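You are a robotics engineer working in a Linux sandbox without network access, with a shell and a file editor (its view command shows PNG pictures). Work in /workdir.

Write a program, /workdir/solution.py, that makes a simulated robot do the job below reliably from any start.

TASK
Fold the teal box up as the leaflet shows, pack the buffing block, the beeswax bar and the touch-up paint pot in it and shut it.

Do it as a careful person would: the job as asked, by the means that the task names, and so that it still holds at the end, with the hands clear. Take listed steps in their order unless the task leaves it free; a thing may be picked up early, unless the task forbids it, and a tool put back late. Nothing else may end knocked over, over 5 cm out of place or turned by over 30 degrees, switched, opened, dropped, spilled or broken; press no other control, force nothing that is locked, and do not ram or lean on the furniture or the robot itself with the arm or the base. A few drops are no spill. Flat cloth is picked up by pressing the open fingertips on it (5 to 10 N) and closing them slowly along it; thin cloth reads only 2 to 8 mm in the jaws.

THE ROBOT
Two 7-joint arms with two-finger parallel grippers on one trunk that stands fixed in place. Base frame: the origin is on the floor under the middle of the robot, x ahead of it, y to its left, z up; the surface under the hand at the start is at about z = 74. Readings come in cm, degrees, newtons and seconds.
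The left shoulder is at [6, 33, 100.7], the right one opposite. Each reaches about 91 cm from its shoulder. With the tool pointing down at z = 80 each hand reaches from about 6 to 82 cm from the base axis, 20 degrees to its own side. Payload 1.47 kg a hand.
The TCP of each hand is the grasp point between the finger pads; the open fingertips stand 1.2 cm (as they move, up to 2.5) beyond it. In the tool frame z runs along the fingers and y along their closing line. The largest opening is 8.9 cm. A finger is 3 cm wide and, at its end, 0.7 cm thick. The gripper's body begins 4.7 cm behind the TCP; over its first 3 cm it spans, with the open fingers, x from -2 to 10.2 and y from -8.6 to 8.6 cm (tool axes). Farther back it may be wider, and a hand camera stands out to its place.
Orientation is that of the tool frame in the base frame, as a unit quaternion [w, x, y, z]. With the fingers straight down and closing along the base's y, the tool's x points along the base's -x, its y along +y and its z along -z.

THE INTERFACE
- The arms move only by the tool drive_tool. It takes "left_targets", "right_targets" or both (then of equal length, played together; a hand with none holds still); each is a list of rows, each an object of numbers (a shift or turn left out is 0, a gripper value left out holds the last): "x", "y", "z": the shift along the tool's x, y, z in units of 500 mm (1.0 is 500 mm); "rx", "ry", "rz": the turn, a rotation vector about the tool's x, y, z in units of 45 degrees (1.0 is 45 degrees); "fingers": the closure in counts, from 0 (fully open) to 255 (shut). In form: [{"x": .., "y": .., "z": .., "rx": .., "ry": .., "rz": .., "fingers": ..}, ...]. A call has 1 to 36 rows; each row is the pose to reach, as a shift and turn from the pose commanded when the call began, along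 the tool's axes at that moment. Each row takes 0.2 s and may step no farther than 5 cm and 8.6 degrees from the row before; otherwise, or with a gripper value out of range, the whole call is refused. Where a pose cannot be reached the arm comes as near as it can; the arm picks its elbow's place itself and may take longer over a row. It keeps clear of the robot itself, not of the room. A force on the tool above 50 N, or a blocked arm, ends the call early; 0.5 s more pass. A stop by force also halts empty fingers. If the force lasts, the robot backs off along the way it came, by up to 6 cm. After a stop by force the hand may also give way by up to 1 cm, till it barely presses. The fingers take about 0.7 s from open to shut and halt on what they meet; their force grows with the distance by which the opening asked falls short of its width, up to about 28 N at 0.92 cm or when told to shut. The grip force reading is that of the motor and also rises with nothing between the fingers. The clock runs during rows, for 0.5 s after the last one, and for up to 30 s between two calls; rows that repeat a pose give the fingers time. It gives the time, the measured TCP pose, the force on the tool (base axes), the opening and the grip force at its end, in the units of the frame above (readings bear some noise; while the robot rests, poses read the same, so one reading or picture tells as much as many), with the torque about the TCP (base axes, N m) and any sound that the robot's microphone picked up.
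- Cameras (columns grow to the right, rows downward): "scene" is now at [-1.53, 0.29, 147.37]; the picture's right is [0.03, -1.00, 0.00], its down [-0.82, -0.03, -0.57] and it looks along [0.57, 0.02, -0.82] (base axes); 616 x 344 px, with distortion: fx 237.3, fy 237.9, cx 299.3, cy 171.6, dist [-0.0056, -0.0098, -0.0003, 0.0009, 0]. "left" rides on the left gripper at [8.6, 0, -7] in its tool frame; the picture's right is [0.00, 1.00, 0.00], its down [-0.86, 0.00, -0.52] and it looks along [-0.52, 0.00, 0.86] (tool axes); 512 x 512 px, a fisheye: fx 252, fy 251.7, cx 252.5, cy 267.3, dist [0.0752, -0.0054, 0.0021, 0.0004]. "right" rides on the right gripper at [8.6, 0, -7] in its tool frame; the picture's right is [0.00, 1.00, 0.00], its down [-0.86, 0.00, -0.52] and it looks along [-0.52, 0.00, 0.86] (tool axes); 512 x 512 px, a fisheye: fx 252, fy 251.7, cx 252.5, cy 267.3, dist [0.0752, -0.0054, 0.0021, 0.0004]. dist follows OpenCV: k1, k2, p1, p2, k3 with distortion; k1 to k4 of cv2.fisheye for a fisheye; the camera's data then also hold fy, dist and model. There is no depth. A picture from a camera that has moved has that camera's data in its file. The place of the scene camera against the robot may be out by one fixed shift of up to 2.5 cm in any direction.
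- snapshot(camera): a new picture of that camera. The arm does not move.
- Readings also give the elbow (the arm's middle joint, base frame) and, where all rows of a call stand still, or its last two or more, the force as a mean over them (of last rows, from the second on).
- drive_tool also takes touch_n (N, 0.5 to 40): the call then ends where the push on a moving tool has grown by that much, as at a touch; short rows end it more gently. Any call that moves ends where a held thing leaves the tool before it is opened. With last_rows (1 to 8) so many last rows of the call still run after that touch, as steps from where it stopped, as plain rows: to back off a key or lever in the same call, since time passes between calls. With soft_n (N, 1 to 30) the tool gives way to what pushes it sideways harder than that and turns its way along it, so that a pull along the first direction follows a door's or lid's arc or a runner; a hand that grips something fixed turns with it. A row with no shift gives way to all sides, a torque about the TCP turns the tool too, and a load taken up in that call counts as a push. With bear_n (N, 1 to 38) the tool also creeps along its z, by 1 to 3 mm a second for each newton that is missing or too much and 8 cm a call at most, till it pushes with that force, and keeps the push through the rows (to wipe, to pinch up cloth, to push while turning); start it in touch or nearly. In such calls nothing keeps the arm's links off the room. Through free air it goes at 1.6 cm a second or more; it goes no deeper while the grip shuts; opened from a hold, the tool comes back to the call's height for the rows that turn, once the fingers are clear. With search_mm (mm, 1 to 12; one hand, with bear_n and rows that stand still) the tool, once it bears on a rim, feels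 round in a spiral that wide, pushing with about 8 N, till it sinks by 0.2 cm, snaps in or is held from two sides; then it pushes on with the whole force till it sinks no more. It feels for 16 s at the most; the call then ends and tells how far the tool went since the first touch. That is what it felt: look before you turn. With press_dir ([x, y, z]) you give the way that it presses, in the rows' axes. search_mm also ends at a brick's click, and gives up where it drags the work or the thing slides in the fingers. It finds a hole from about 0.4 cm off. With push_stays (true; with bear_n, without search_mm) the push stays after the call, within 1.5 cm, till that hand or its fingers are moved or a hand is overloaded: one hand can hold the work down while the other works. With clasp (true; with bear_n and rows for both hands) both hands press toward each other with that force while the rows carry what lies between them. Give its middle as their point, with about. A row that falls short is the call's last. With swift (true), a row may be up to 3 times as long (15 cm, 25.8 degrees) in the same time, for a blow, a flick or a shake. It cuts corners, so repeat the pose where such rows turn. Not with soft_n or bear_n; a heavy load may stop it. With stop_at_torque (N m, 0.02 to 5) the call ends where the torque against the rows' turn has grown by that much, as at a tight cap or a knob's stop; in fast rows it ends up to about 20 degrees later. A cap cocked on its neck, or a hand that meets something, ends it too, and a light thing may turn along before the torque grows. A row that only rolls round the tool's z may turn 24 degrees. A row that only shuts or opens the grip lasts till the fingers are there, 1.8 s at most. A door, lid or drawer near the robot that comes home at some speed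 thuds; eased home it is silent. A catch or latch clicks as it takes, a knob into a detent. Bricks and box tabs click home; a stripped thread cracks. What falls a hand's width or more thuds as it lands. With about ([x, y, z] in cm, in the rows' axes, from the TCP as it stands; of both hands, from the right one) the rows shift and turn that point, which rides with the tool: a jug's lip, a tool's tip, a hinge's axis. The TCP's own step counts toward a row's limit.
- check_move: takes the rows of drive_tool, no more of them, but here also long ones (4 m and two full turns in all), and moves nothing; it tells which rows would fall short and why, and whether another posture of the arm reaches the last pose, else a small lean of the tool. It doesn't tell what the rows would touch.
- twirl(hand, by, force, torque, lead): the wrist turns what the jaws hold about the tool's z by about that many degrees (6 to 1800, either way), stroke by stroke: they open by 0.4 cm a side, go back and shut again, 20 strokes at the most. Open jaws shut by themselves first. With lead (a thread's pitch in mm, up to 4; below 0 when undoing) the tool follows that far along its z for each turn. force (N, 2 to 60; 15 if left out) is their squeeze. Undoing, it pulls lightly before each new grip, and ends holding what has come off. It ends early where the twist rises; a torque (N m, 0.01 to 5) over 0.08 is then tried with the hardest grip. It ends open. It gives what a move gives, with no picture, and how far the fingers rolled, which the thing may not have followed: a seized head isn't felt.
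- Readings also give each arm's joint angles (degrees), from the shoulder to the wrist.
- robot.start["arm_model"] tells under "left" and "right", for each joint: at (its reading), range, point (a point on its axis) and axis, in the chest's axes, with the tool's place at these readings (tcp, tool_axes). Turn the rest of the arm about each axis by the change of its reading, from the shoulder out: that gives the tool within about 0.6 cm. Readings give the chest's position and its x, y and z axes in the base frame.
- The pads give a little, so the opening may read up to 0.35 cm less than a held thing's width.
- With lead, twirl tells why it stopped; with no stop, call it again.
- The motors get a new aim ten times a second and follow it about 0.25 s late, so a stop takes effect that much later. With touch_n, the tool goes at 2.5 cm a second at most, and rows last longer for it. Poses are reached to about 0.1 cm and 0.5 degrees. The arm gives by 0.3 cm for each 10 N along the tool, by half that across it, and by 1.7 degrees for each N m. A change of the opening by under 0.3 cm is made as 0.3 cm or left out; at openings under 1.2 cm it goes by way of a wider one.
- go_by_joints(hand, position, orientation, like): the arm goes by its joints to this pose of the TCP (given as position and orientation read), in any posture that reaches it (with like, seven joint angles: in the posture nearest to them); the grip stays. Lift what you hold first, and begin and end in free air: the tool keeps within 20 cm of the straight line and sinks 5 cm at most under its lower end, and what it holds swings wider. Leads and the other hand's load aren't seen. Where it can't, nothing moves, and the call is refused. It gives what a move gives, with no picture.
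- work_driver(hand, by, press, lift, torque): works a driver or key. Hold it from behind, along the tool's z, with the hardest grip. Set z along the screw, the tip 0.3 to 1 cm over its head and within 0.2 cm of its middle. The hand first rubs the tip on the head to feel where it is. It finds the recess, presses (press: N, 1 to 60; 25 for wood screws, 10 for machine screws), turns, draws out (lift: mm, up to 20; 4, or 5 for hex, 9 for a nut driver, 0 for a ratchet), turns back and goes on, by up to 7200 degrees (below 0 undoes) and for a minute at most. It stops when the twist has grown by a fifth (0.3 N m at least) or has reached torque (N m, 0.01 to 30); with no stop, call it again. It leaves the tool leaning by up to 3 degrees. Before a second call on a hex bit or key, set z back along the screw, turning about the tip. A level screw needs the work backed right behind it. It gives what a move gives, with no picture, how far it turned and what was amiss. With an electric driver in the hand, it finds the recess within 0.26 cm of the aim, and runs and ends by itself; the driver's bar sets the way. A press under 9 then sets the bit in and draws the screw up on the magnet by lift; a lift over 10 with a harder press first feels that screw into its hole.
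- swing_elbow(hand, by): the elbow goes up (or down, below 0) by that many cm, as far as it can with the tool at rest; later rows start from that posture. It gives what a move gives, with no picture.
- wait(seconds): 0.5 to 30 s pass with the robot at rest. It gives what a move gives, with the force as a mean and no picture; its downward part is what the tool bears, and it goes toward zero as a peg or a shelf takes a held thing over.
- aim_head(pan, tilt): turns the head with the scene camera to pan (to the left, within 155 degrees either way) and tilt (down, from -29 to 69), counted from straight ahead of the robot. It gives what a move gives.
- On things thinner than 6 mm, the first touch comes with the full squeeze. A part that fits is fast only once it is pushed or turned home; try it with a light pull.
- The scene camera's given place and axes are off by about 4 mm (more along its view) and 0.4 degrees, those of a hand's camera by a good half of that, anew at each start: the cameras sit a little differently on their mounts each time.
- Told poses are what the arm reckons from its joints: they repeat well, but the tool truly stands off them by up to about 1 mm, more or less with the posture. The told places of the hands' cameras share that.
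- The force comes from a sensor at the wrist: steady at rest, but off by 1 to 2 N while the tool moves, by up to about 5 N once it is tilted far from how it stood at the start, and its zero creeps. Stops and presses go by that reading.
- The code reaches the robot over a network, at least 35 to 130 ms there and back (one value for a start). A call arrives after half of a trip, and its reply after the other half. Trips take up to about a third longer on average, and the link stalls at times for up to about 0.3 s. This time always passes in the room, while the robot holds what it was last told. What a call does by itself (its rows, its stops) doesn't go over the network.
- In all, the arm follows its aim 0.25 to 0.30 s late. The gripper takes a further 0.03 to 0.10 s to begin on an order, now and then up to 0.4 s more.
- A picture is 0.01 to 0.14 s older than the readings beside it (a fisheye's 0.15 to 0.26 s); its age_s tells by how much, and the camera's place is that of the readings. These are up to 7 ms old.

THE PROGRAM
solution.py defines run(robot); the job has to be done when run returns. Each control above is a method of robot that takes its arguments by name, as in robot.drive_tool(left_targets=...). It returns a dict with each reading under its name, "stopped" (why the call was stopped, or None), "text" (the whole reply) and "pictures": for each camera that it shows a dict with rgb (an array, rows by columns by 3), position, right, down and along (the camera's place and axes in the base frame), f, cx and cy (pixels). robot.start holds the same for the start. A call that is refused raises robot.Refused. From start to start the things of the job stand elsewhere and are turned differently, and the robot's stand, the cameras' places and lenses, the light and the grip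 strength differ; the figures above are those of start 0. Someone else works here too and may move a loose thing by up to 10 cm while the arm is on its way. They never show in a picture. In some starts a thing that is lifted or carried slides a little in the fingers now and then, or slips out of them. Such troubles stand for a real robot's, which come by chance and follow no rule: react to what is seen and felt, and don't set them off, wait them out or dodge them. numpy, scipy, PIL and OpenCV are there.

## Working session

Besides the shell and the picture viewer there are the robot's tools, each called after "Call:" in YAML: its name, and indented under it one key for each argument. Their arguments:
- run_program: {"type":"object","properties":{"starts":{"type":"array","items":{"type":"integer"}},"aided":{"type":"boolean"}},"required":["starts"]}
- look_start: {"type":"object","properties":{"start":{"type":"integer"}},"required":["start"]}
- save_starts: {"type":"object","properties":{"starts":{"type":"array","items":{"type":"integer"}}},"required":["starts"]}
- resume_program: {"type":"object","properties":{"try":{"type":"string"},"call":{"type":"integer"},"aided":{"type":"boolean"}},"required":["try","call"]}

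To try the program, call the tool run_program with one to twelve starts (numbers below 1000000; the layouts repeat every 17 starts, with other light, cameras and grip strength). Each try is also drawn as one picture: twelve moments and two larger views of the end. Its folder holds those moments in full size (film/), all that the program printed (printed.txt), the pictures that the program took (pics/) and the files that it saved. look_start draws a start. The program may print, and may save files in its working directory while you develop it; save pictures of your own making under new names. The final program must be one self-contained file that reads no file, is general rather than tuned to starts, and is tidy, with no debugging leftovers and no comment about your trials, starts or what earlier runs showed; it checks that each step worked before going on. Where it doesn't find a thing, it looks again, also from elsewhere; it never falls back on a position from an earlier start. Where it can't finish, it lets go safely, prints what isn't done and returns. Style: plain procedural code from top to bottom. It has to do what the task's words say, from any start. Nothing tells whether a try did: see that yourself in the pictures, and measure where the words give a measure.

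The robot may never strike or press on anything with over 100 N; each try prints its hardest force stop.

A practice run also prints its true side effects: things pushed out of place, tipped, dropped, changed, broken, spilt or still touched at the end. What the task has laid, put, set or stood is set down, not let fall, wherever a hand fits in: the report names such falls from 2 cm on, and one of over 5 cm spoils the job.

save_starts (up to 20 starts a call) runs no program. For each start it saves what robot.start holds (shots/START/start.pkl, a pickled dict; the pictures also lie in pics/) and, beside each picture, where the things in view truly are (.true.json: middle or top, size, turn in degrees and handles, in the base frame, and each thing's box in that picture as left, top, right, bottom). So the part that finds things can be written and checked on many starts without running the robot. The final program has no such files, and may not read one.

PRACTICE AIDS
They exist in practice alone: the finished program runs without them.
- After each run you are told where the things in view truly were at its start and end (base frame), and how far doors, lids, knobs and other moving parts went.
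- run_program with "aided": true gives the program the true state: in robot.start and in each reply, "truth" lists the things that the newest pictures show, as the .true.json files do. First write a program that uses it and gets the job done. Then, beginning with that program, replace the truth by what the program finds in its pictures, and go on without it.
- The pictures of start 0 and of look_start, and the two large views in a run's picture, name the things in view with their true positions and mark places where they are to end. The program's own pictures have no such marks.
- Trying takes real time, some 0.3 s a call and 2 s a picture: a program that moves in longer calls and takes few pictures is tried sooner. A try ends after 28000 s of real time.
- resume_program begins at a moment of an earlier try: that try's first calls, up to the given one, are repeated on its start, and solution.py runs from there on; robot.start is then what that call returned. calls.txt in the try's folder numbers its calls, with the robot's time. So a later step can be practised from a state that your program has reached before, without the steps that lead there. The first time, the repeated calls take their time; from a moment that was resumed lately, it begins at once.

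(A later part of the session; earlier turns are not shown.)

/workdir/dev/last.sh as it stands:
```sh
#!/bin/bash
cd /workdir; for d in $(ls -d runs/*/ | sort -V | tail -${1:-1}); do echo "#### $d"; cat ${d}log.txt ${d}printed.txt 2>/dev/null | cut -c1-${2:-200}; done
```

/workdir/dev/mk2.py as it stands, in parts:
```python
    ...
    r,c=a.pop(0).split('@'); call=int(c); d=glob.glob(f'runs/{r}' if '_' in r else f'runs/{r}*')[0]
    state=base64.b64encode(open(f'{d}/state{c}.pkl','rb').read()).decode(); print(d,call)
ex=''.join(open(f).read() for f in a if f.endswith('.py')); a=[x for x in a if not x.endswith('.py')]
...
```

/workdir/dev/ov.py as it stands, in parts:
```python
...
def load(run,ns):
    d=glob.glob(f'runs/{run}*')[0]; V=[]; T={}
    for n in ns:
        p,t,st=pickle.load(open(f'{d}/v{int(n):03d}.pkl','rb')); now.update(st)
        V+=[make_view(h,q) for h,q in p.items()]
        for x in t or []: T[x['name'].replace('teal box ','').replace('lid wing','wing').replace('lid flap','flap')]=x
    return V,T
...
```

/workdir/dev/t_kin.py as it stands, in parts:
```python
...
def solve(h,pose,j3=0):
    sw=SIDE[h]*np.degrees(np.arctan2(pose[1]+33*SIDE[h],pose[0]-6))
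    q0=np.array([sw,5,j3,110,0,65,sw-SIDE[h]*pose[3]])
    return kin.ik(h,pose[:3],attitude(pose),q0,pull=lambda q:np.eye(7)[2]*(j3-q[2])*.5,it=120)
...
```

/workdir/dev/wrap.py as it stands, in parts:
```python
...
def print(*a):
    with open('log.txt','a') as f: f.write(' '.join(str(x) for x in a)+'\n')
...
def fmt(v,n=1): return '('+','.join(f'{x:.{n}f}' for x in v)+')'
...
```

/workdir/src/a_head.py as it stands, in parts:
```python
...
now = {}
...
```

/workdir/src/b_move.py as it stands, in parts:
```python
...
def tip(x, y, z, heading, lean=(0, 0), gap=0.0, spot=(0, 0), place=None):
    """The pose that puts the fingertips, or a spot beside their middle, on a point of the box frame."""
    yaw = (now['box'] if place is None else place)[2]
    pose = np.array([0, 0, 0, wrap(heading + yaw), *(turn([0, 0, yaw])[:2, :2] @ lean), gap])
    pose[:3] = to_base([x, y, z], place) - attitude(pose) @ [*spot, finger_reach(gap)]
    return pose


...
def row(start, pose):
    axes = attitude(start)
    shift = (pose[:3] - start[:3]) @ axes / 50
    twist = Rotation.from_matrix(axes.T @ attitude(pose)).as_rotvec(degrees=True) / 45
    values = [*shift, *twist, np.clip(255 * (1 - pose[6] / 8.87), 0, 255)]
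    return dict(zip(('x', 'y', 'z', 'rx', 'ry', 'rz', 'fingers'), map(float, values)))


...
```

Call:
run_program:
  starts: [6,8,9,10]
  aided: true

```text
start 6: the program ran to its end; ended at 670 s after 324 calls; force stops 0; side effects: none; picture: runs/078_start6/film.png
truly, at the start (base frame, cm): teal box middle [46.0, 11.5, 74.1], turned -83.0 degrees; buffing block middle [47.4, -20.8, 75.9], turned 70.0 degrees; teal box inside top [46.1, 11.5, 74.3], turned -83.0 degrees; beeswax bar middle [39.6, -18.7, 75.9], turned 81.0 degrees; touch-up paint pot middle [31.9, -16.7, 76.1], turned 75.0 degrees; small goods board middle [39.6, -18.7, 74.4], turned 75.0 degrees; teal box front wall middle [36.2, 10.3, 74.1], turned to -0.0 degrees (shut 90.0, open 0.0); teal box wall top middle [33.5, 10.0, 74.1], turned to -0.0 degrees (shut 90.0, open 0.0); teal box inner wall middle [30.8, 9.6, 74.1], turned to 0.0 degrees (shut 90.0, open 0.0); teal box right front ear middle [37.4, -0.7, 74.1], turned to -0.0 degrees (shut 90.0, open 0.0); teal box left front ear middle [34.7, 21.2, 74.1], turned to -0.0 degrees (shut 90.0, open 0.0); teal box right side middle [47.3, 0.5, 74.1], turned to 0.0 degrees (shut 90.0, open 0.0); teal box left side middle [44.6, 22.5, 74.1], turned to 0.0 degrees (shut 90.0, open 0.0); teal box back wall middle [55.7, 12.7, 74.1], turned to -0.0 degrees (shut 90.0, open 0.0); teal box right back ear middle [57.0, 1.8, 74.1], turned to 0.0 degrees (shut 90.0, open 0.0); teal box left back ear middle [54.3, 23.7, 74.1], turned to 0.0 degrees (shut 90.0, open 0.0)
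truly, at the end (base frame, cm): teal box wall top middle [39.7, 8.3, 79.0], turned to 84.8 degrees (shut 90.0, open 0.0); teal box lid middle [39.7, 16.2, 78.9], turned to 93.3 degrees (shut 90.0, open 0.0); teal box lid flap middle [39.7, 9.2, 76.8], turned to 86.4 degrees (shut 90.0, open 0.0); teal box inner wall middle [39.7, 8.7, 76.6], turned to 94.3 degrees (shut 90.0, open 0.0); teal box front wall middle [39.7, 8.0, 76.6], turned to 89.4 degrees (shut 90.0, open 0.0); teal box right side middle [48.3, 15.4, 76.6], turned to 91.4 degrees (shut 90.0, open 0.0); teal box left side middle [31.1, 15.5, 76.6], turned to 91.4 degrees (shut 90.0, open 0.0); teal box back wall middle [39.7, 23.0, 76.6], turned to 87.5 degrees (shut 90.0, open 0.0); small goods board middle [39.6, -18.7, 74.4], turned 75.0 degrees
truly, parts that move: teal box front wall turns from 90 (shut) to 0 (open) degrees: -0 at the start, -0 to 90.6 on the way, 89.4 at the end; teal box wall top turns from 90 (shut) to 0 (open) degrees: -0 at the start, -0 to 99 on the way, 84.8 at the end; teal box inner wall turns from 90 (shut) to 0 (open) degrees: 0 at the start, 0 to 109.8 on the way, 94.3 at the end; teal box right front ear turns from 90 (shut) to 0 (open) degrees: -0 at the start, -52.6 to 170.8 on the way, 89.6 at the end; teal box left front ear turns from 90 (shut) to 0 (open) degrees: -0 at the start, -53.4 to 167.4 on the way, 89.6 at the end; teal box right side turns from 90 (shut) to 0 (open) degrees: 0 at the start, 0 to 152.8 on the way, 91.4 at the end; teal box left side turns from 90 (shut) to 0 (open) degrees: 0 at the start, 0 to 153 on the way, 91.4 at the end; teal box back wall turns from 90 (shut) to 0 (open) degrees: -0 at the start, -0.2 to 90.6 on the way, 87.5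 at the end

start 8: the program ran to its end; ended at 896 s after 433 calls; force stops 0; side effects: care box lid is still touched; care box flap is still touched; picture: runs/078_start8/film.png
truly, at the start (base frame, cm): teal box middle [49.1, 13.9, 74.1], turned 24.0 degrees; buffing block middle [29.2, -27.9, 75.9], turned -76.0 degrees; teal box inside top [49.1, 14.1, 74.3], turned 24.0 degrees; beeswax bar middle [36.7, -25.3, 75.9], turned -65.0 degrees; touch-up paint pot middle [44.3, -22.6, 76.1], turned -71.0 degrees; teal box left side middle [39.0, 9.5, 74.1], turned to 0.0 degrees (shut 90.0, open 0.0); teal box back wall middle [45.2, 22.9, 74.1], turned to -0.0 degrees (shut 90.0, open 0.0); small goods board middle [36.7, -25.3, 74.4], turned -71.0 degrees; teal box left back ear middle [35.1, 18.4, 74.1], turned to 0.0 degrees (shut 90.0, open 0.0); teal box front wall middle [53.1, 4.9, 74.1], turned to -0.0 degrees (shut 90.0, open 0.0); teal box left front ear middle [43.0, 0.3, 74.1], turned to -0.0 degrees (shut 90.0, open 0.0); teal box right side middle [59.3, 18.4, 74.1], turned to 0.0 degrees (shut 90.0, open 0.0); teal box wall top middle [54.2, 2.4, 74.1], turned to -0.0 degrees (shut 90.0, open 0.0); teal box lid middle [41.5, 31.4, 74.1], turned to 0.0 degrees (shut 90.0, open 0.0); teal box right back ear middle [55.3, 27.3, 74.1], turned to 0.0 degrees (shut 90.0, open 0.0); teal box left lid wing middle [32.2, 27.7, 74.1], turned to 0.0 degrees (shut 90.0, open 0.0)
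truly, at the end (base frame, cm): teal box middle [27.8, -8.6, 79.6], turned -91.0 degrees; buffing block middle [26.2, -5.3, 79.5], turned -91.0 degrees; teal box inside top [27.8, -8.6, 79.9], turned -91.0 degrees; beeswax bar middle [23.7, -6.8, 76.7], turned -91.0 degrees; touch-up paint pot middle [23.7, -12.6, 77.2], turned -149.0 degrees; teal box lid flap middle [32.1, -8.6, 101.6], turned to 171.8 degrees (shut 90.0, open 0.0); teal box lid middle [33.0, -8.6, 96.7], turned to 21.3 degrees (shut 90.0, open 0.0); teal box right lid wing middle [31.1, -16.4, 96.8], turned to 102.7 degrees (shut 90.0, open 0.0); teal box left lid wing middle [31.2, -0.5, 96.8], turned to 93.4 degrees (shut 90.0, open 0.0); teal box back wall middle [33.3, -8.7, 87.5], turned to 27.7 degrees (shut 90.0, open 0.0); teal box right back ear middle [30.6, -14.6, 86.5], turned to 90.3 degrees (shut 90.0, open 0.0); teal box left back ear middle [30.8, -2.7, 86.5], turned to 90.0 degrees (shut 90.0, open 0.0); teal box right side middle [25.9, -17.2, 81.3], turned to 90.4 degrees (shut 90.0, open 0.0); teal box left side middle [26.1, 0.0, 81.2], turned to 91.3 degrees (shut 90.0, open 0.0); teal box wall top middle [19.5, -8.5, 77.5], turned to 86.1 degrees (shut 90.0, open 0.0); teal box inner wall middle [21.5, -8.5, 76.3], turned to 93.0 degrees (shut 90.0, open 0.0)
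truly, parts that move: teal box left side turns from 90 (shut) to 0 (open) degrees: 0 at the start, -0.1 to 152.3 on the way, 91.3 at the end; teal box back wall turns from 90 (shut) to 0 (open) degrees: -0 at the start, -0.1 to 90.6 on the way, 27.7 at the end; teal box left back ear turns from 90 (shut) to 0 (open) degrees: 0 at the start, -50.9 to 172 on the way, 90 at the end; teal box front wall turns from 90 (shut) to 0 (open) degrees: -0 at the start, -0 to 90.5 on the way, 89.4 at the end; teal box left front ear turns from 90 (shut) to 0 (open) degrees: -0 at the start, -50.9 to 167.5 on the way, 89.6 at the end; teal box right side turns from 90 (shut) to 0 (open) degrees: 0 at the start, 0 to 150.6 on the way, 90.4 at the end; teal box wall top turns from 90 (shut) to 0 (open) degrees: -0 at the start, -0 to 98.7 on the way, 86.1 at the end; teal box lid turns from 90 (shut) to 0 (open) degrees: 0 at the start, -12.8 to 85.7 on the way, 21.3 at the end

start 9: the program ran to its end; ended at 454 s after 209 calls; force stops 0; side effects: none; picture: runs/078_start9/film.png
truly, at the start (base frame, cm): teal box middle [41.6, 20.5, 74.1], turned -10.0 degrees; buffing block middle [34.7, -23.8, 75.9], turned -35.0 degrees; teal box inside top [41.6, 20.7, 74.3], turned -10.0 degrees; beeswax bar middle [38.7, -16.8, 75.9], turned -24.0 degrees; touch-up paint pot middle [42.6, -9.9, 76.1], turned -30.0 degrees; teal box back wall middle [43.3, 30.2, 74.1], turned to -0.0 degrees (shut 90.0, open 0.0); small goods board middle [38.7, -16.8, 74.4], turned -30.0 degrees; teal box left side middle [30.7, 22.5, 74.1], turned to 0.0 degrees (shut 90.0, open 0.0); teal box front wall middle [39.9, 10.9, 74.1], turned to -0.0 degrees (shut 90.0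, open 0.0); teal box right side middle [52.5, 18.6, 74.1], turned to 0.0 degrees (shut 90.0, open 0.0); teal box left back ear middle [32.4, 32.1, 74.1], turned to 0.0 degrees (shut 90.0, open 0.0); teal box wall top middle [39.4, 8.2, 74.1], turned to -0.0 degrees (shut 90.0, open 0.0); teal box right back ear middle [54.2, 28.2, 74.1], turned to 0.0 degrees (shut 90.0, open 0.0); teal box left front ear middle [29.0, 12.6, 74.1], turned to -0.0 degrees (shut 90.0, open 0.0); teal box right front ear middle [50.7, 8.8, 74.1], turned to -0.0 degrees (shut 90.0, open 0.0); teal box inner wall middle [38.9, 5.5, 74.1], turned to 0.0 degrees (shut 90.0, open 0.0)
truly, at the end (base frame, cm): teal box middle [32.1, 17.7, 74.1], turned -81.0 degrees; buffing block middle [34.7, -23.8, 75.9], turned -35.0 degrees; teal box inside top [32.2, 17.7, 74.3], turned -81.0 degrees; beeswax bar middle [38.7, -16.8, 75.9], turned -24.0 degrees; touch-up paint pot middle [42.6, -9.9, 76.1], turned -30.0 degrees; teal box right side middle [33.5, 9.2, 76.6], turned to 91.8 degrees (shut 90.0, open 0.0); teal box right back ear middle [39.9, 13.0, 76.5], turned to 91.3 degrees (shut 90.0, open 0.0); teal box left back ear middle [38.0, 24.7, 76.6], turned to 91.2 degrees (shut 90.0, open 0.0); teal box left side middle [30.7, 26.3, 76.6], turned to 89.2 degrees (shut 90.0, open 0.0); teal box right front ear middle [26.1, 11.0, 76.5], turned to 92.2 degrees (shut 90.0, open 0.0); teal box left lid wing middle [49.6, 30.7, 74.2], turned to 0.0 degrees (shut 90.0, open 0.0); teal box back wall middle [41.8, 19.3, 74.2], turned to 0.1 degrees (shut 90.0, open 0.0); teal box right lid wing middle [52.9, 11.0, 74.2], turned to 0.0 degrees (shut 90.0, open 0.0); teal box left front ear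 middle [24.1, 22.2, 76.6], turned to 88.9 degrees (shut 90.0, open 0.0); teal box lid middle [51.0, 20.8, 74.2], turned to -0.1 degrees (shut 90.0, open 0.0); teal box front wall middle [22.4, 16.1, 74.2], turned to 0.1 degrees (shut 90.0, open 0.0)
truly, parts that move: teal box back wall turns from 90 (shut) to 0 (open) degrees: -0 at the start, -0.2 to 0.2 on the way, 0.1 at the end; teal box left side turns from 90 (shut) to 0 (open) degrees: 0 at the start, 0 to 148.8 on the way, 89.2 at the end; teal box front wall turns from 90 (shut) to 0 (open) degrees: -0 at the start, -0 to 0.3 on the way, 0.1 at the end; teal box right side turns from 90 (shut) to 0 (open) degrees: 0 at the start, -0.1 to 154.1 on the way, 91.8 at the end; teal box left back ear turns from 90 (shut) to 0 (open) degrees: 0 at the start, -37.3 to 172 on the way, 91.2 at the end; teal box wall top turns from 90 (shut) to 0 (open) degrees: -0 at the start, -0 to -0 on the way, -0 at the end; teal box right back ear turns from 90 (shut) to 0 (open) degrees: 0 at the start, -57.1 to 172 on the way, 91.3 at the end; teal box left front ear turns from 90 (shut) to 0 (open) degrees: -0 at the start, -37.4 to 169.8 on the way, 88.9 at the end

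start 10: the program ran to its end; ended at 702 s after 327 calls; force stops 0; side effects: none; picture: runs/078_start10/film.png
truly, at the start (base frame, cm): teal box middle [42.3, 11.4, 74.1], turned -94.0 degrees; buffing block middle [59.4, -12.2, 75.9], turned 97.0 degrees; teal box inside top [42.5, 11.4, 74.3], turned -94.0 degrees; beeswax bar middle [51.5, -13.9, 75.9], turned 108.0 degrees; touch-up paint pot middle [43.7, -15.5, 76.1], turned 102.0 degrees; teal box left back ear middle [52.8, 21.8, 74.1], turned to 0.0 degrees (shut 90.0, open 0.0); teal box left side middle [43.1, 22.4, 74.1], turned to 0.0 degrees (shut 90.0, open 0.0); teal box back wall middle [52.1, 10.7, 74.1], turned to -0.0 degrees (shut 90.0, open 0.0); teal box left lid wing middle [62.4, 20.1, 74.1], turned to 0.0 degrees (shut 90.0, open 0.0); teal box left front ear middle [33.1, 23.1, 74.1], turned to -0.0 degrees (shut 90.0, open 0.0); teal box lid middle [61.4, 10.1, 74.1], turned to 0.0 degrees (shut 90.0, open 0.0); teal box front wall middle [32.5, 12.1, 74.1], turned to -0.0 degrees (shut 90.0, open 0.0); small goods board middle [51.5, -13.9, 74.4], turned 102.0 degrees; teal box wall top middle [29.8, 12.2, 74.1], turned to -0.0 degrees (shut 90.0, open 0.0); teal box right back ear middle [51.3, -0.3, 74.1], turned to 0.0 degrees (shut 90.0, open 0.0); teal box right side middle [41.6, 0.4, 74.1], turned to 0.0 degrees (shut 90.0, open 0.0)
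truly, at the end (base frame, cm): teal box wall top middle [39.7, 8.7, 79.0], turned to 84.1 degrees (shut 90.0, open 0.0); teal box lid middle [39.7, 16.5, 78.8], turned to 93.5 degrees (shut 90.0, open 0.0); teal box lid flap middle [39.7, 9.5, 76.7], turned to 86.2 degrees (shut 90.0, open 0.0); teal box inner wall middle [39.7, 9.1, 76.7], turned to 95.0 degrees (shut 90.0, open 0.0); teal box front wall middle [39.7, 8.4, 76.6], turned to 89.4 degrees (shut 90.0, open 0.0); teal box left side middle [31.1, 15.8, 76.6], turned to 91.3 degrees (shut 90.0, open 0.0); teal box right side middle [48.3, 15.8, 76.6], turned to 91.1 degrees (shut 90.0, open 0.0); teal box back wall middle [39.7, 23.3, 76.6], turned to 87.5 degrees (shut 90.0, open 0.0); small goods board middle [51.5, -13.9, 74.4], turned 102.0 degrees
truly, parts that move: teal box left back ear turns from 90 (shut) to 0 (open) degrees: 0 at the start, -52.9 to 172 on the way, 89.5 at the end; teal box left side turns from 90 (shut) to 0 (open) degrees: 0 at the start, -0.1 to 152.9 on the way, 91.3 at the end; teal box back wall turns from 90 (shut) to 0 (open) degrees: -0 at the start, -0.2 to 90.6 on the way, 87.5 at the end; teal box left lid wing turns from 90 (shut) to 0 (open) degrees: 0 at the start, 0 to 172 on the way, 93.6 at the end; teal box left front ear turns from 90 (shut) to 0 (open) degrees: -0 at the start, -53 to 168.7 on the way, 89.6 at the end; teal box lid turns from 90 (shut) to 0 (open) degrees: 0 at the start, -20.4 to 93.5 on the way, 93.5 at the end; teal box front wall turns from 90 (shut) to 0 (open) degrees: -0 at the start, -0 to 90.6 on the way, 89.4 at the end; teal box wall top turns from 90 (shut) to 0 (open) degrees: -0 at the start, -0 to 98.8 on the way, 84.1 at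 the end
```

```bash
cd /workdir; dev/brief.py 4
```

```text
#### 078_start6
    posture 72>5 (26,-12,-7)
    room 19.0 79.5 -8.6 {'bar': '(39.6,-18.6,81.0)', 'ock': '(47.2,-20.7,70.0)', 'pot': '(31.9,-16.6,0.0)'}
== 22 survey( (46,12,-83) elbow=-44
== 39 lay_bla (44,16,-87) elbow=-45
    posture -32>5 (28,25,9)
244 look 0.94 BW~40/0 LID~-7/-3 FL~62/61 LID=-3 LW=93
== 244 raise_b (40,16,-0)
    posture 22>-15 (20,5,-5)
    posture -1>35 (5,-21,24)
    posture 20>11 (14,-7,7)
324 look 0.98 BW~86/88 LID~92/93 FL~88/86 RB=90 BW=88 LID=93 FL=86
marks 1@0 2@22 3@39 4@57 5@73 6@91 7@108 8@123 9@158 10@186 11@202 12@213 13@231 14@244 15@301 16@324
#### 078_start8
    posture -23>5 (25,-12,-6)
    room 18.5 76.0 -14.8 {'pot': '(44.2,-22.8,0.0)', 'bar': '(36.7,-25.4,116.0)', 'ock': '(29.1,-28.1,103.5)'}
    posture 27>5 (9,6,27)
== 25 survey( (49,14,24) elbow=-52
124 look 0.99 FW~-2/0 WT~6/6 IW~7/-1 WT=6
140 look 0.96 FW~21/23 WT~6/8 IW~7/0 FW=23 WT=8
== 140 raise_f (42,16,-81)
    posture -29>5 (28,25,10)
260 look 0.91 BW~41/0 LID~-7/-0 FL~61/58 WT=84 IW=95 LW=94
== 260 raise_b (40,16,0)
    posture 22>35 (-9,-36,20)
263 find buffing block (29.2,-28.0,105.0) true (29.2,-27.9,75.9,-76.0,0.0)
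    posture 44>5 (42,6,6)
280 look 0.92  BW=36
   packed ock(-3,2,-1) true ock(-3,2,1) pot(4,-38,2) bar(-3,-41,2)
    posture 6>-5 (21,-1,-7)
283 find touch-up paint pot (44.2,-22.7,0.0) true (44.3,-22.6,76.1,-71.0,0.0)
299 look 0.91 
   packed pot(4,2,-0) ock(-3,2,-1) true ock(-3,2,1) pot(4,2,2) bar(-3,-41,2)
    posture -2>22 (-11,-18,23)
302 find beeswax bar (36.7,-25.3,114.5) true (36.7,-25.3,75.9,-65.0,0.0)
   ! 309 stopped in row 5 (right hand): the held thing left the tool;  (-0,0,0) (1,-1,-0)
packing the beeswax bar: it slipped out of the fingers
    posture 38>5 (42,6,6)
316 look 0.92 
   packed pot(4,2,-0) ock(-3,2,-1) true ock(-3,2,1) pot(4,2,2) bar(1,-10,1)
    posture 6>7 (40,15,2)
319 find beeswax bar (41.6,5.7,-0.5) true (41.0,5.9,75.0,0.0,0.0)
packing the beeswax bar: a finger came down on something
327 look 0.71 
   packed ock(-3,2,-1) pot(4,-4,-1) true ock(-3,2,1) pot(4,-4,2) bar(1,-11,1)
    posture 0>4 (38,20,7)
330 find beeswax bar (41.7,5.7,-0.5) true (41.0,5.7,75.0,-1.0,0.0)
packing the beeswax bar: a finger came down on something
337 look 0.75  IW=93
   packed ock(-3,2,-1) pot(4,-4,-1) true ock(-3,2,1) pot(4,-4,1) bar(1,-11,1)
    posture 2>4 (40,20,5)
340 find beeswax bar (41.7,5.7,178.5) true (41.0,5.7,75.0,-1.0,0.0)
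   ! 344 stopped in row 3 (right hand): the held thing left the tool;  (-0,-0,0) (1,-1,-0)
packing the beeswax bar: it slipped out of the fingers
350 look 0.75  off=(0.0,0.1,0.1),-1.1,t0
   packed ock(-3,2,-0) pot(4,-4,-1) true ock(-3,2,1) pot(4,-4,2) bar(1,-11,1)
    posture 2>4 (40,20,5)
353 find beeswax bar (41.7,5.7,177.0) true (41.0,5.7,75.0,-2.0,0.0)
packing the beeswax bar: a finger came down on something
360 look 0.75  WT=86 off=(0.0,0.1,0.1),-1.0,t0
   packed ock(-3,2,0) pot(4,-4,-1) true ock(-3,2,1) pot(4,-4,2) bar(1,-11,1)
    posture 3>4 (40,20,5)
363 find beeswax bar (41.7,5.7,177.0) true (41.0,5.7,75.0,-2.0,0.0)
377 look 0.75  BW=31
   packed ock(-3,2,4) bar(0,-2,16) pot(4,-5,-1) true ock(-3,2,1) pot(4,-4,2) bar(-0,-3,3)t27
== 377 pack_go (40,17,1)
   ! 389 stopped in row 3 (right hand): the held thing left the tool;  (-1,1,0) (1,-2,2)
   ! 396 stopped in row 4 (right hand): the held thing left the tool;  (-1,0,0) (1,-2,2)
402 look 0.97 BW~85/87 LID~85/86 FL~88/91 RB=89 BW=87 LID=86 FL=91
shutting the lid: the flap does not go in
FAILED 433 Trouble('the box does not look as it should') ['shut_box', 'g', 'look']
[[1.7, -35.3, 26.4, 132.1, 26.4, 76.3, 108.8], [53.2, -32.4, -13.2, 134.0, 2.0, 69.5, 130.9]]
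marks 1@0 2@25 3@42 4@58 5@74 6@92 7@109 8@140 9@172 10@200 11@219 12@230 13@247 14@260 15@377
#### 078_start9
    posture -13>5 (25,-12,-6)
    room 19.0 69.0 -1.9 {'ock': '(34.7,-23.9,145.0)', 'bar': '(38.7,-16.9,156.5)', 'pot': '(42.7,-9.9,0.0)'}
    posture 28>5 (14,3,28)
== 25 survey( (42,21,-10) elbow=-47
    posture 26>5 (22,-2,26)
    posture 26>5 (48,2,2)
lifting the front wall: a pose is out of reach
127 look 0.87 FW~-1/0 WT~1/-0 IW~1/-0
   ! 134 right hand out of reach: row 19 (row 19: the arm would meet the robot's body; short by 0.5 cm and 0.0 degrees) (2,1,30) (-0,0,1)
lifting the front wall: a pose is out of reach
139 look 0.91 FW~-1/0 WT~2/-0 IW~1/-0
   ! 146 right hand out of reach: row 19 (row 19: the arm would meet the robot's body; short by 0.6 cm and 0.0 degrees) (5,0,27) (-0,0,0)
lifting the front wall: a pose is out of reach
151 look 0.90 FW~-1/0 WT~2/-0 IW~1/-0
   ! 157 right hand out of reach: row 19 (row 19: the arm would meet the robot's body; short by 0.5 cm and 0.0 degrees) (3,2,28) (0,-0,0)
lifting the front wall: a pose is out of reach
162 look 0.90 FW~-2/0 WT~2/-0 IW~1/-0
   ! 169 right hand out of reach: row 19 (row 19: the arm would meet the robot's body; short by 0.5 cm and 0.0 degrees) (4,2,28) (0,0,0)
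lifting the front wall: a pose is out of reach
174 look 0.93 FW~-2/0 WT~3/-0 IW~2/-0
   ! 180 right hand out of reach: row 19 (row 19: the arm would meet the robot's body; short by 0.5 cm and 0.0 degrees) (2,2,28) (-0,0,0)
lifting the front wall: a pose is out of reach
185 look 0.94 FW~-2/0 WT~3/-0 IW~2/-0
   ! 192 right hand out of reach: row 19 (row 19: the arm would meet the robot's body; short by 0.6 cm and 0.0 degrees) (3,0,26) (-0,0,-0)
lifting the front wall: a pose is out of reach
197 look 0.87 FW~-2/0 WT~1/-0 IW~0/-0
   ! 204 right hand out of reach: row 19 (row 19: the arm would meet the robot's body; short by 0.6 cm and 0.0 degrees) (4,-0,27) (-0,0,0)
lifting the front wall: a pose is out of reach
209 look 0.88 FW~-2/0 WT~3/-0 IW~2/-0
FAILED 209 Trouble('the front wall does not come up') ['raise_front']
[[-17.7, -23.5, 8.3, 148.6, 18.1, 58.3, 70.1], [45.9, 5.0, 1.7, 122.9, 11.8, 43.5, 129.6]]
marks 1@0 2@25 3@43 4@60 5@78 6@97 7@115
#### 078_start10
    posture -9>5 (24,-12,-5)
    room 19.0 77.0 -4.1 {'bar': '(51.6,-13.8,108.0)', 'pot': '(43.8,-15.4,0.0)', 'ock': '(59.3,-12.1,97.0)'}
== 24 survey( (42,11,-94) elbow=-47
== 40 lay_bla (43,16,-82) elbow=-44
    posture -30>5 (28,25,10)
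246 look 0.90 BW~42/0 LID~-11/-6 FL~64/63 LID=-6 LW=94
== 246 raise_b (40,16,0)
    posture 21>-15 (28,31,-10)
    posture -11>-4 (40,3,-17)
    posture -15>-15 (36,17,-16)
327 look 0.98 BW~85/88 LID~93/94 FL~88/86 RB=90 BW=88 LID=94 FL=86
marks 1@0 2@24 3@40 4@57 5@73 6@91 7@107 8@124 9@158 10@186 11@203 12@214 13@233 14@246 15@303 16@327
```

```bash
cd /workdir; head -32 runs/078_start9/log.txt | cut -c1-150; grep -h room runs/0{69,7}*/log.txt | cut -c1-30 | sort -u; python3 - <<'E'
import pickle,numpy as np
from PIL import Image
ims=[]
for r,n in (('078_start8',316),('078_start8',327),('078_start8',377)):
    p,t,s=pickle.load(open(f'/workdir/runs/{r}/v{n}.pkl','rb')); ims.append(list(p.values())[0]['rgb'][40:400,76:436])
ims.append(np.array(Image.open('/workdir/shots/9/pics/000_scene.png').convert('RGB').crop((150,0,430,280)).resize((360,360))))
Image.fromarray(np.hstack(ims)).save('/workdir/pics/a.png')
E
```

```text
== 0 D['post (50,15,-90)
    posture -13>5 (25,-12,-6)
  7 found 0.97 (41.6,20.5,-9.9)
    room 19.0 69.0 -1.9 {'ock': '(34.7,-23.9,145.0)', 'bar': '(38.7,-16.9,156.5)', 'pot': '(42.7,-9.9,0.0)'}
    posture 28>5 (14,3,28)
 23 calib 0.98 (0.11,-0.07,0.18,-0.11,-0.20,0.05) (0.22,0.11,0.47,-0.05,0.22,0.17)
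== 25 survey( (42,21,-10) elbow=-47
 34 found 1.00 (39.2,20.3,-50.0)
 43 found 0.91 (35.9,17.5,-81.9)
== 43 lay_bla (36,17,-82)
 60 look 0.88 LS~90/89 LF~-17/-19 LB~-17/-19 LS=89 LF=-19 LB=-19
== 60 crease( (36,17,-81)
 78 look 0.88 RS~91/92 RF~-31/-32 RB~-30/-32 RS=92 RF=-32 RB=-32
== 78 crease( (36,17,-81)
    posture 26>5 (22,-2,26)
 97 look 0.91 LF~90/90 LB~91/92 LS~93/90 LF=90 LB=92
== 97 fold_ea (36,17,-81)
    posture 26>5 (48,2,2)
115 look 0.90 RF~93/93 RB~93/92 RS~91/92 RF=93 RB=92
== 115 fold_ea (36,17,-81)
   ! 122 right hand out of reach: row 19 (row 19: the arm would meet the robot's body; short by 0.7 cm and 0.0 degrees) (4,0,26) (-0,0,0)
lifting the front wall: a pose is out of reach
127 look 0.87 FW~-1/0 WT~1/-0 IW~1/-0
   ! 134 right hand out of reach: row 19 (row 19: the arm would meet the robot's body; short by 0.5 cm and 0.0 degrees) (2,1,30) (-0,0,1)
lifting the front wall: a pose is out of reach
139 look 0.91 FW~-1/0 WT~2/-0 IW~1/-0
   ! 146 right hand out of reach: row 19 (row 19: the arm would meet the robot's body; short by 0.6 cm and 0.0 degrees) (5,0,27) (-0,0,0)
lifting the front wall: a pose is out of reach
151 look 0.90 FW~-1/0 WT~2/-0 IW~1/-0
   ! 157 right hand out of reach: row 19 (row 19: the arm would meet the robot's body; short by 0.5 cm and 0.0 degrees) (3,2,28) (0,-0,0)
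lifting the front wall: a pose is out of reach
162 look 0.90 FW~-2/0 WT~2/-0 IW~1/-0
    room 18.5 75.5 -9.5 {'pot'
    room 18.5 76.0 -14.8 {'pot
    room 19.0 69.0 -1.9 {'ock'
    room 19.0 72.5 -1.8 {'bar'
    room 19.0 77.0 -4.1 {'bar'
    room 19.0 79.5 -8.6 {'bar'
    room 24.5 74.5 -5.3 {'pot'
    room 24.5 82.5 -6.4 {'bar'
    room 24.5 85.5 0.2 {'pot':
    room 29.5 90.5 -4.2 {'ock'
```

View /workdir/pics/a.png

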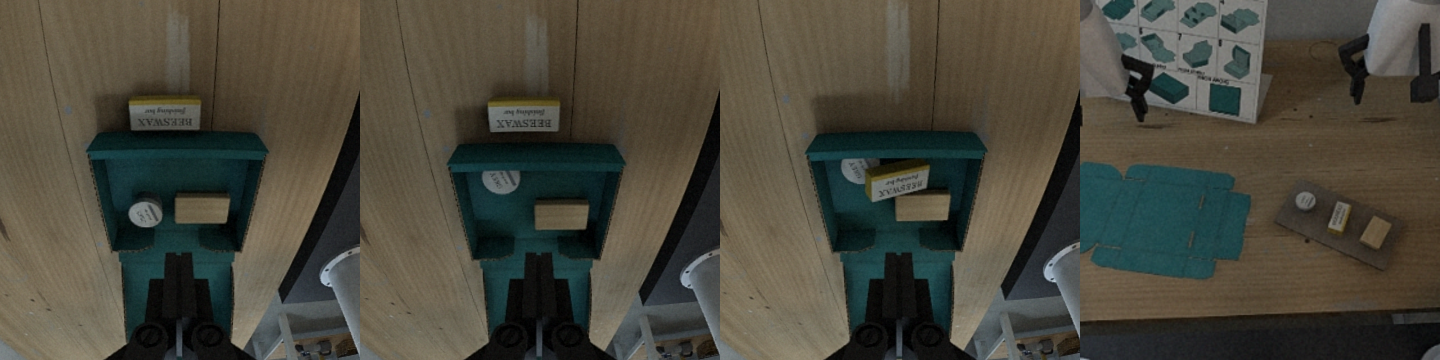

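```bash
cd /workdir; cat > /tmp/t1.py <<'E'
exec(open('dev/t_kin.py').read().split("if __name__")[0])
def ext(q):
    P,A,_=kin.fk('right',q); a=A[3][1]; return P[3][1]-9*abs(a)-4.5*np.sqrt(1-a*a)
for pl in (45.5,19.6),(40,5),(46,14),(50,14),(50,22):
  for out,heading,lean in (13,-90,12),(12,0,10),(16,90,25):
    p=tip(out,0,16,90+heading,(lean,0),place=[*pl,-90]); o=[]
    for j3 in (-30,-15,0,15,30,45):
        q,e=solve('right',p,j3); o.append(ext(q) if e<.01 else np.nan)
    print(pl,heading,np.array(o),solve('right',p,0)[0])
import pickle
s=pickle.load(open('shots/9/start.pkl','rb'))['pictures']['scene']
for px in (150+178*.778,122*.778),(150+192*.778,75*.778),(150+60*.778,98*.778):
    u=cv2.undistortPoints(np.array([[px]],float),np.array([[s['f'],0,s['cx']],[0,s['fy'],s['cy']],[0,0,1]]),np.array(s['dist']))[0,0]
    d=np.array(s['right'])*u[0]+np.array(s['down'])*u[1]+s['along']; print(s['position']+d*(74-s['position'][2])/d[2])
E
python3 /tmp/t1.py
python3 - <<'E'
s=open('/workdir/dev/mk2.py').read()
s=s.replace("""state=base64.b64encode(open(f'{d}/state{c}.pkl','rb').read()).decode(); print(d,call)""","""import pickle
    raw=open(f'{d}/state{c}.pkl','rb').read() if os.path.exists(f'{d}/state{c}.pkl') else pickle.dumps(pickle.load(open(f'{d}/v{call:03d}.pkl','rb'))[2])
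    state=base64.b64encode(raw).decode(); print(d,call)""")
open('/workdir/dev/mk2.py','w').write(s)
E
cat > /tmp/x.py <<'E'
def chk():
    b=now['box'].copy()
    for cx in (4.7,-4.7):
        for x in (38,37,36,35,34,32):
            now['box']=np.array([x,b[1],b[2]])
            ps=[tip(cx,-20.15,z,90) for z in (12,-0.15)]
            r=now['robot'].r.check_move(right_targets=[row(now['pose']['right'],p) for p in ps])
            print(cx,x,fmt(ps[1][:2]),r['text'][:150].replace('\n',' '))
E
python3 dev/mk2.py 078_start9@115 /tmp/x.py "chk()"
```

```text
(45.5, 19.6) -90 [-32.5 -33.8 -34.9 -36.  -37.2 -38.7] [ 41.8  13.1  -0.  110.3  11.8  49.2 124.6]
(45.5, 19.6) 0 [-31.3 -32.7 -34.  -35.2 -36.5 -38. ] [ 43.1  15.1   0.  107.    9.3  51.4  37.7]
(45.5, 19.6) 90 [-36.7 -37.4 -38.1 -38.7 -39.3 -40.2] [ 36.2   5.9  -0.  122.9  31.8  40.3 -76.4]
(40, 5) -90 [-46.  -44.5 -43.2 -41.9 -40.4 -38.4] [ 31.5 -10.9  -0.  138.   13.9  47.4 112.5]
(40, 5) 0 [-45.  -43.8 -42.7 -41.7 -40.4 -38.7] [ 33.4  -9.2  -0.  135.9  11.2  48.3  26.3]
(40, 5) 90 [-48.7 -46.3 -44.1 -42.  -39.6 -36.3] [ 21.8 -15.9  -0.  145.2  33.1  46.  -90.5]
(46, 14) -90 [-35.9 -36.8 -37.5 -38.3 -39.1 -40.2] [ 36.6   7.5  -0.  117.4  12.9  48.6 118.7]
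(46, 14) 0 [-34.8 -35.9 -36.7 -37.6 -38.6 -39.8] [ 38.1   9.3  -0.  114.7  10.2  50.3  32. ]
(46, 14) 90 [-39.7 -39.9 -40.1 -40.2 -40.4 -40.7] [ 29.9   1.5  -0.  127.7  32.7  42.6 -82.9]
(50, 14) -90 [-33.6 -35.1 -36.3 -37.6 -39.  -40.8] [ 34.   13.4   0.  109.6  12.8  51.  116.4]
(50, 14) 0 [-32.6 -34.2 -35.6 -36.9 -38.4 -40.3] [ 35.4  15.1   0.  106.8  10.2  52.7  29.6]
(50, 14) 90 [-37.  -38.  -38.9 -39.7 -40.7 -41.9] [ 27.3   7.7  -0.  119.8  32.   45.1 -84.2]
(50, 22) -90 [-28.8 -30.7 -32.4 -34.1 -35.8 -37.7] [ 40.5  22.2   0.   97.3  11.4  53.2 124.2]
(50, 22) 0 [-27.8 -29.7 -31.5 -33.1 -34.9 -36.7] [41.7 24.5  0.  93.5  9.  55.7 37. ]
(50, 22) 90 [-32.7 -34.3 -35.7 -37.1 -38.7 -40.6] [ 35.1  14.8   0.  111.3  30.4  43.1 -75.3]
[71.2  0.5 74. ]
[89.7 -3.9 74. ]
[81.6 32.9 74. ]
runs/078_start9 115
```

Call:
resume_program:
  try: "runs/078_start9"
  call: 115
  aided: false

```text
start 9: the program ran to its end; ended at 293 s after 12 calls; force stops 0; side effects: none; picture: runs/079_start9/film.png
truly, at the start (base frame, cm): teal box middle [41.6, 20.5, 74.1], turned -10.0 degrees; buffing block middle [34.7, -23.8, 75.9], turned -35.0 degrees; teal box inside top [41.6, 20.7, 74.3], turned -10.0 degrees; beeswax bar middle [38.7, -16.8, 75.9], turned -24.0 degrees; touch-up paint pot middle [42.6, -9.9, 76.1], turned -30.0 degrees; teal box back wall middle [43.3, 30.2, 74.1], turned to -0.0 degrees (shut 90.0, open 0.0); small goods board middle [38.7, -16.8, 74.4], turned -30.0 degrees; teal box left side middle [30.7, 22.5, 74.1], turned to 0.0 degrees (shut 90.0, open 0.0); teal box front wall middle [39.9, 10.9, 74.1], turned to -0.0 degrees (shut 90.0, open 0.0); teal box right side middle [52.5, 18.6, 74.1], turned to 0.0 degrees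 (shut 90.0, open 0.0); teal box left back ear middle [32.4, 32.1, 74.1], turned to 0.0 degrees (shut 90.0, open 0.0); teal box wall top middle [39.4, 8.2, 74.1], turned to -0.0 degrees (shut 90.0, open 0.0); teal box right back ear middle [54.2, 28.2, 74.1], turned to 0.0 degrees (shut 90.0, open 0.0); teal box left front ear middle [29.0, 12.6, 74.1], turned to -0.0 degrees (shut 90.0, open 0.0); teal box right front ear middle [50.7, 8.8, 74.1], turned to -0.0 degrees (shut 90.0, open 0.0); teal box inner wall middle [38.9, 5.5, 74.1], turned to 0.0 degrees (shut 90.0, open 0.0)
truly, at the end (base frame, cm): teal box middle [35.6, 17.1, 74.1], turned -81.0 degrees; buffing block middle [34.7, -23.8, 75.9], turned -35.0 degrees; teal box inside top [35.8, 17.2, 74.3], turned -81.0 degrees; beeswax bar middle [38.7, -16.8, 75.9], turned -24.0 degrees; touch-up paint pot middle [42.6, -9.9, 76.1], turned -30.0 degrees; teal box right side middle [36.9, 8.7, 76.6], turned to 91.9 degrees (shut 90.0, open 0.0); teal box right front ear middle [29.6, 10.5, 76.5], turned to 92.8 degrees (shut 90.0, open 0.0); teal box left side middle [34.3, 25.7, 76.6], turned to 89.4 degrees (shut 90.0, open 0.0); teal box right back ear middle [43.4, 12.4, 76.5], turned to 91.7 degrees (shut 90.0, open 0.0); teal box left back ear middle [41.6, 24.1, 76.6], turned to 91.5 degrees (shut 90.0, open 0.0); teal box left front ear middle [27.7, 21.7, 76.6], turned to 89.4 degrees (shut 90.0, open 0.0); teal box front wall middle [25.9, 15.6, 74.2], turned to 0.0 degrees (shut 90.0, open 0.0); teal box wall top middle [23.2, 15.2, 74.2], turned to -0.0 degrees (shut 90.0, open 0.0); teal box back wall middle [45.3, 18.7, 74.2], turned to 0.0 degrees (shut 90.0, open 0.0); teal box inner wall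 middle [20.5, 14.7, 74.2], turned to -0.0 degrees (shut 90.0, open 0.0); teal box left lid wing middle [53.2, 30.1, 74.2], turned to 0.0 degrees (shut 90.0, open 0.0)
truly, parts that move: teal box back wall turns from 90 (shut) to 0 (open) degrees: -0 at the start, -0.2 to 0.2 on the way, 0 at the end; teal box left side turns from 90 (shut) to 0 (open) degrees: 0 at the start, 0 to 148.8 on the way, 89.4 at the end; teal box front wall turns from 90 (shut) to 0 (open) degrees: -0 at the start, -0 to -0 on the way, 0 at the end; teal box right side turns from 90 (shut) to 0 (open) degrees: 0 at the start, -0.1 to 154.1 on the way, 91.9 at the end; teal box left back ear turns from 90 (shut) to 0 (open) degrees: 0 at the start, -37.3 to 172 on the way, 91.5 at the end; teal box wall top turns from 90 (shut) to 0 (open) degrees: -0 at the start, -0 to -0 on the way, -0 at the end; teal box right back ear turns from 90 (shut) to 0 (open) degrees: 0 at the start, -57.1 to 172 on the way, 91.7 at the end; teal box left front ear turns from 90 (shut) to 0 (open) degrees: -0 at the start, -37.4 to 169.8 on the way, 89.4 at the end
```

```bash
cd /workdir; dev/last.sh 1
```

```text
#### runs/079_start9/
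4.7 38 (18.8,9.4) every row is in reach
4.7 37 (17.8,9.4) right hand would fall short: row 2 (row 2: the arm would meet the robot's body; short by 0.5 cm and 0.0 degrees; no clear posture reaches the last pos
4.7 36 (16.8,9.4) right hand would fall short: row 2 (row 2: the arm would meet the robot's body; short by 0.6 cm and 0.0 degrees; no clear posture reaches the last pos
4.7 35 (15.8,9.4) right hand would fall short: row 2 (row 2: the arm would meet the robot's body; short by 0.6 cm and 0.0 degrees; no clear posture reaches the last pos
4.7 34 (14.8,9.4) right hand would fall short: row 2 (row 2: the arm would meet the robot's body; short by 0.6 cm and 0.0 degrees; no clear posture reaches the last pos
4.7 32 (12.8,9.4) right hand would fall short: row 2 (row 2: the arm would meet the robot's body; short by 0.8 cm and 0.0 degrees; no clear posture reaches the last pos
-4.7 38 (17.4,18.7) right hand would fall short: row 2 (row 2: the arm would meet the robot's body; short by 0.6 cm and 0.0 degrees; no clear posture reaches the last pos
-4.7 37 (16.4,18.7) right hand would fall short: row 2 (row 2: the arm would meet the robot's body; short by 0.6 cm and 0.0 degrees; no clear posture reaches the last pos
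-4.7 36 (15.4,18.7) right hand would fall short: row 2 (row 2: the arm would meet the robot's body; short by 0.6 cm and 0.0 degrees; no clear posture reaches the last pos
-4.7 35 (14.4,18.7) right hand would fall short: row 1, 2 (row 1: the arm would meet the other arm; short by 0.8 cm and 3.0 degrees; no clear posture reaches the last pos
-4.7 34 (13.4,18.7) right hand would fall short: row 1, 2 (row 1: the arm would meet the other arm; short by 1.4 cm and 6.0 degrees; no clear posture reaches the last pos
-4.7 32 (11.4,18.7) right hand would fall short: row 1, 2 (row 1: the arm would meet the other arm; short by 2.9 cm and 10.0 degrees; no clear posture reaches the last po
== 115 chk() (32,17,-81)
```

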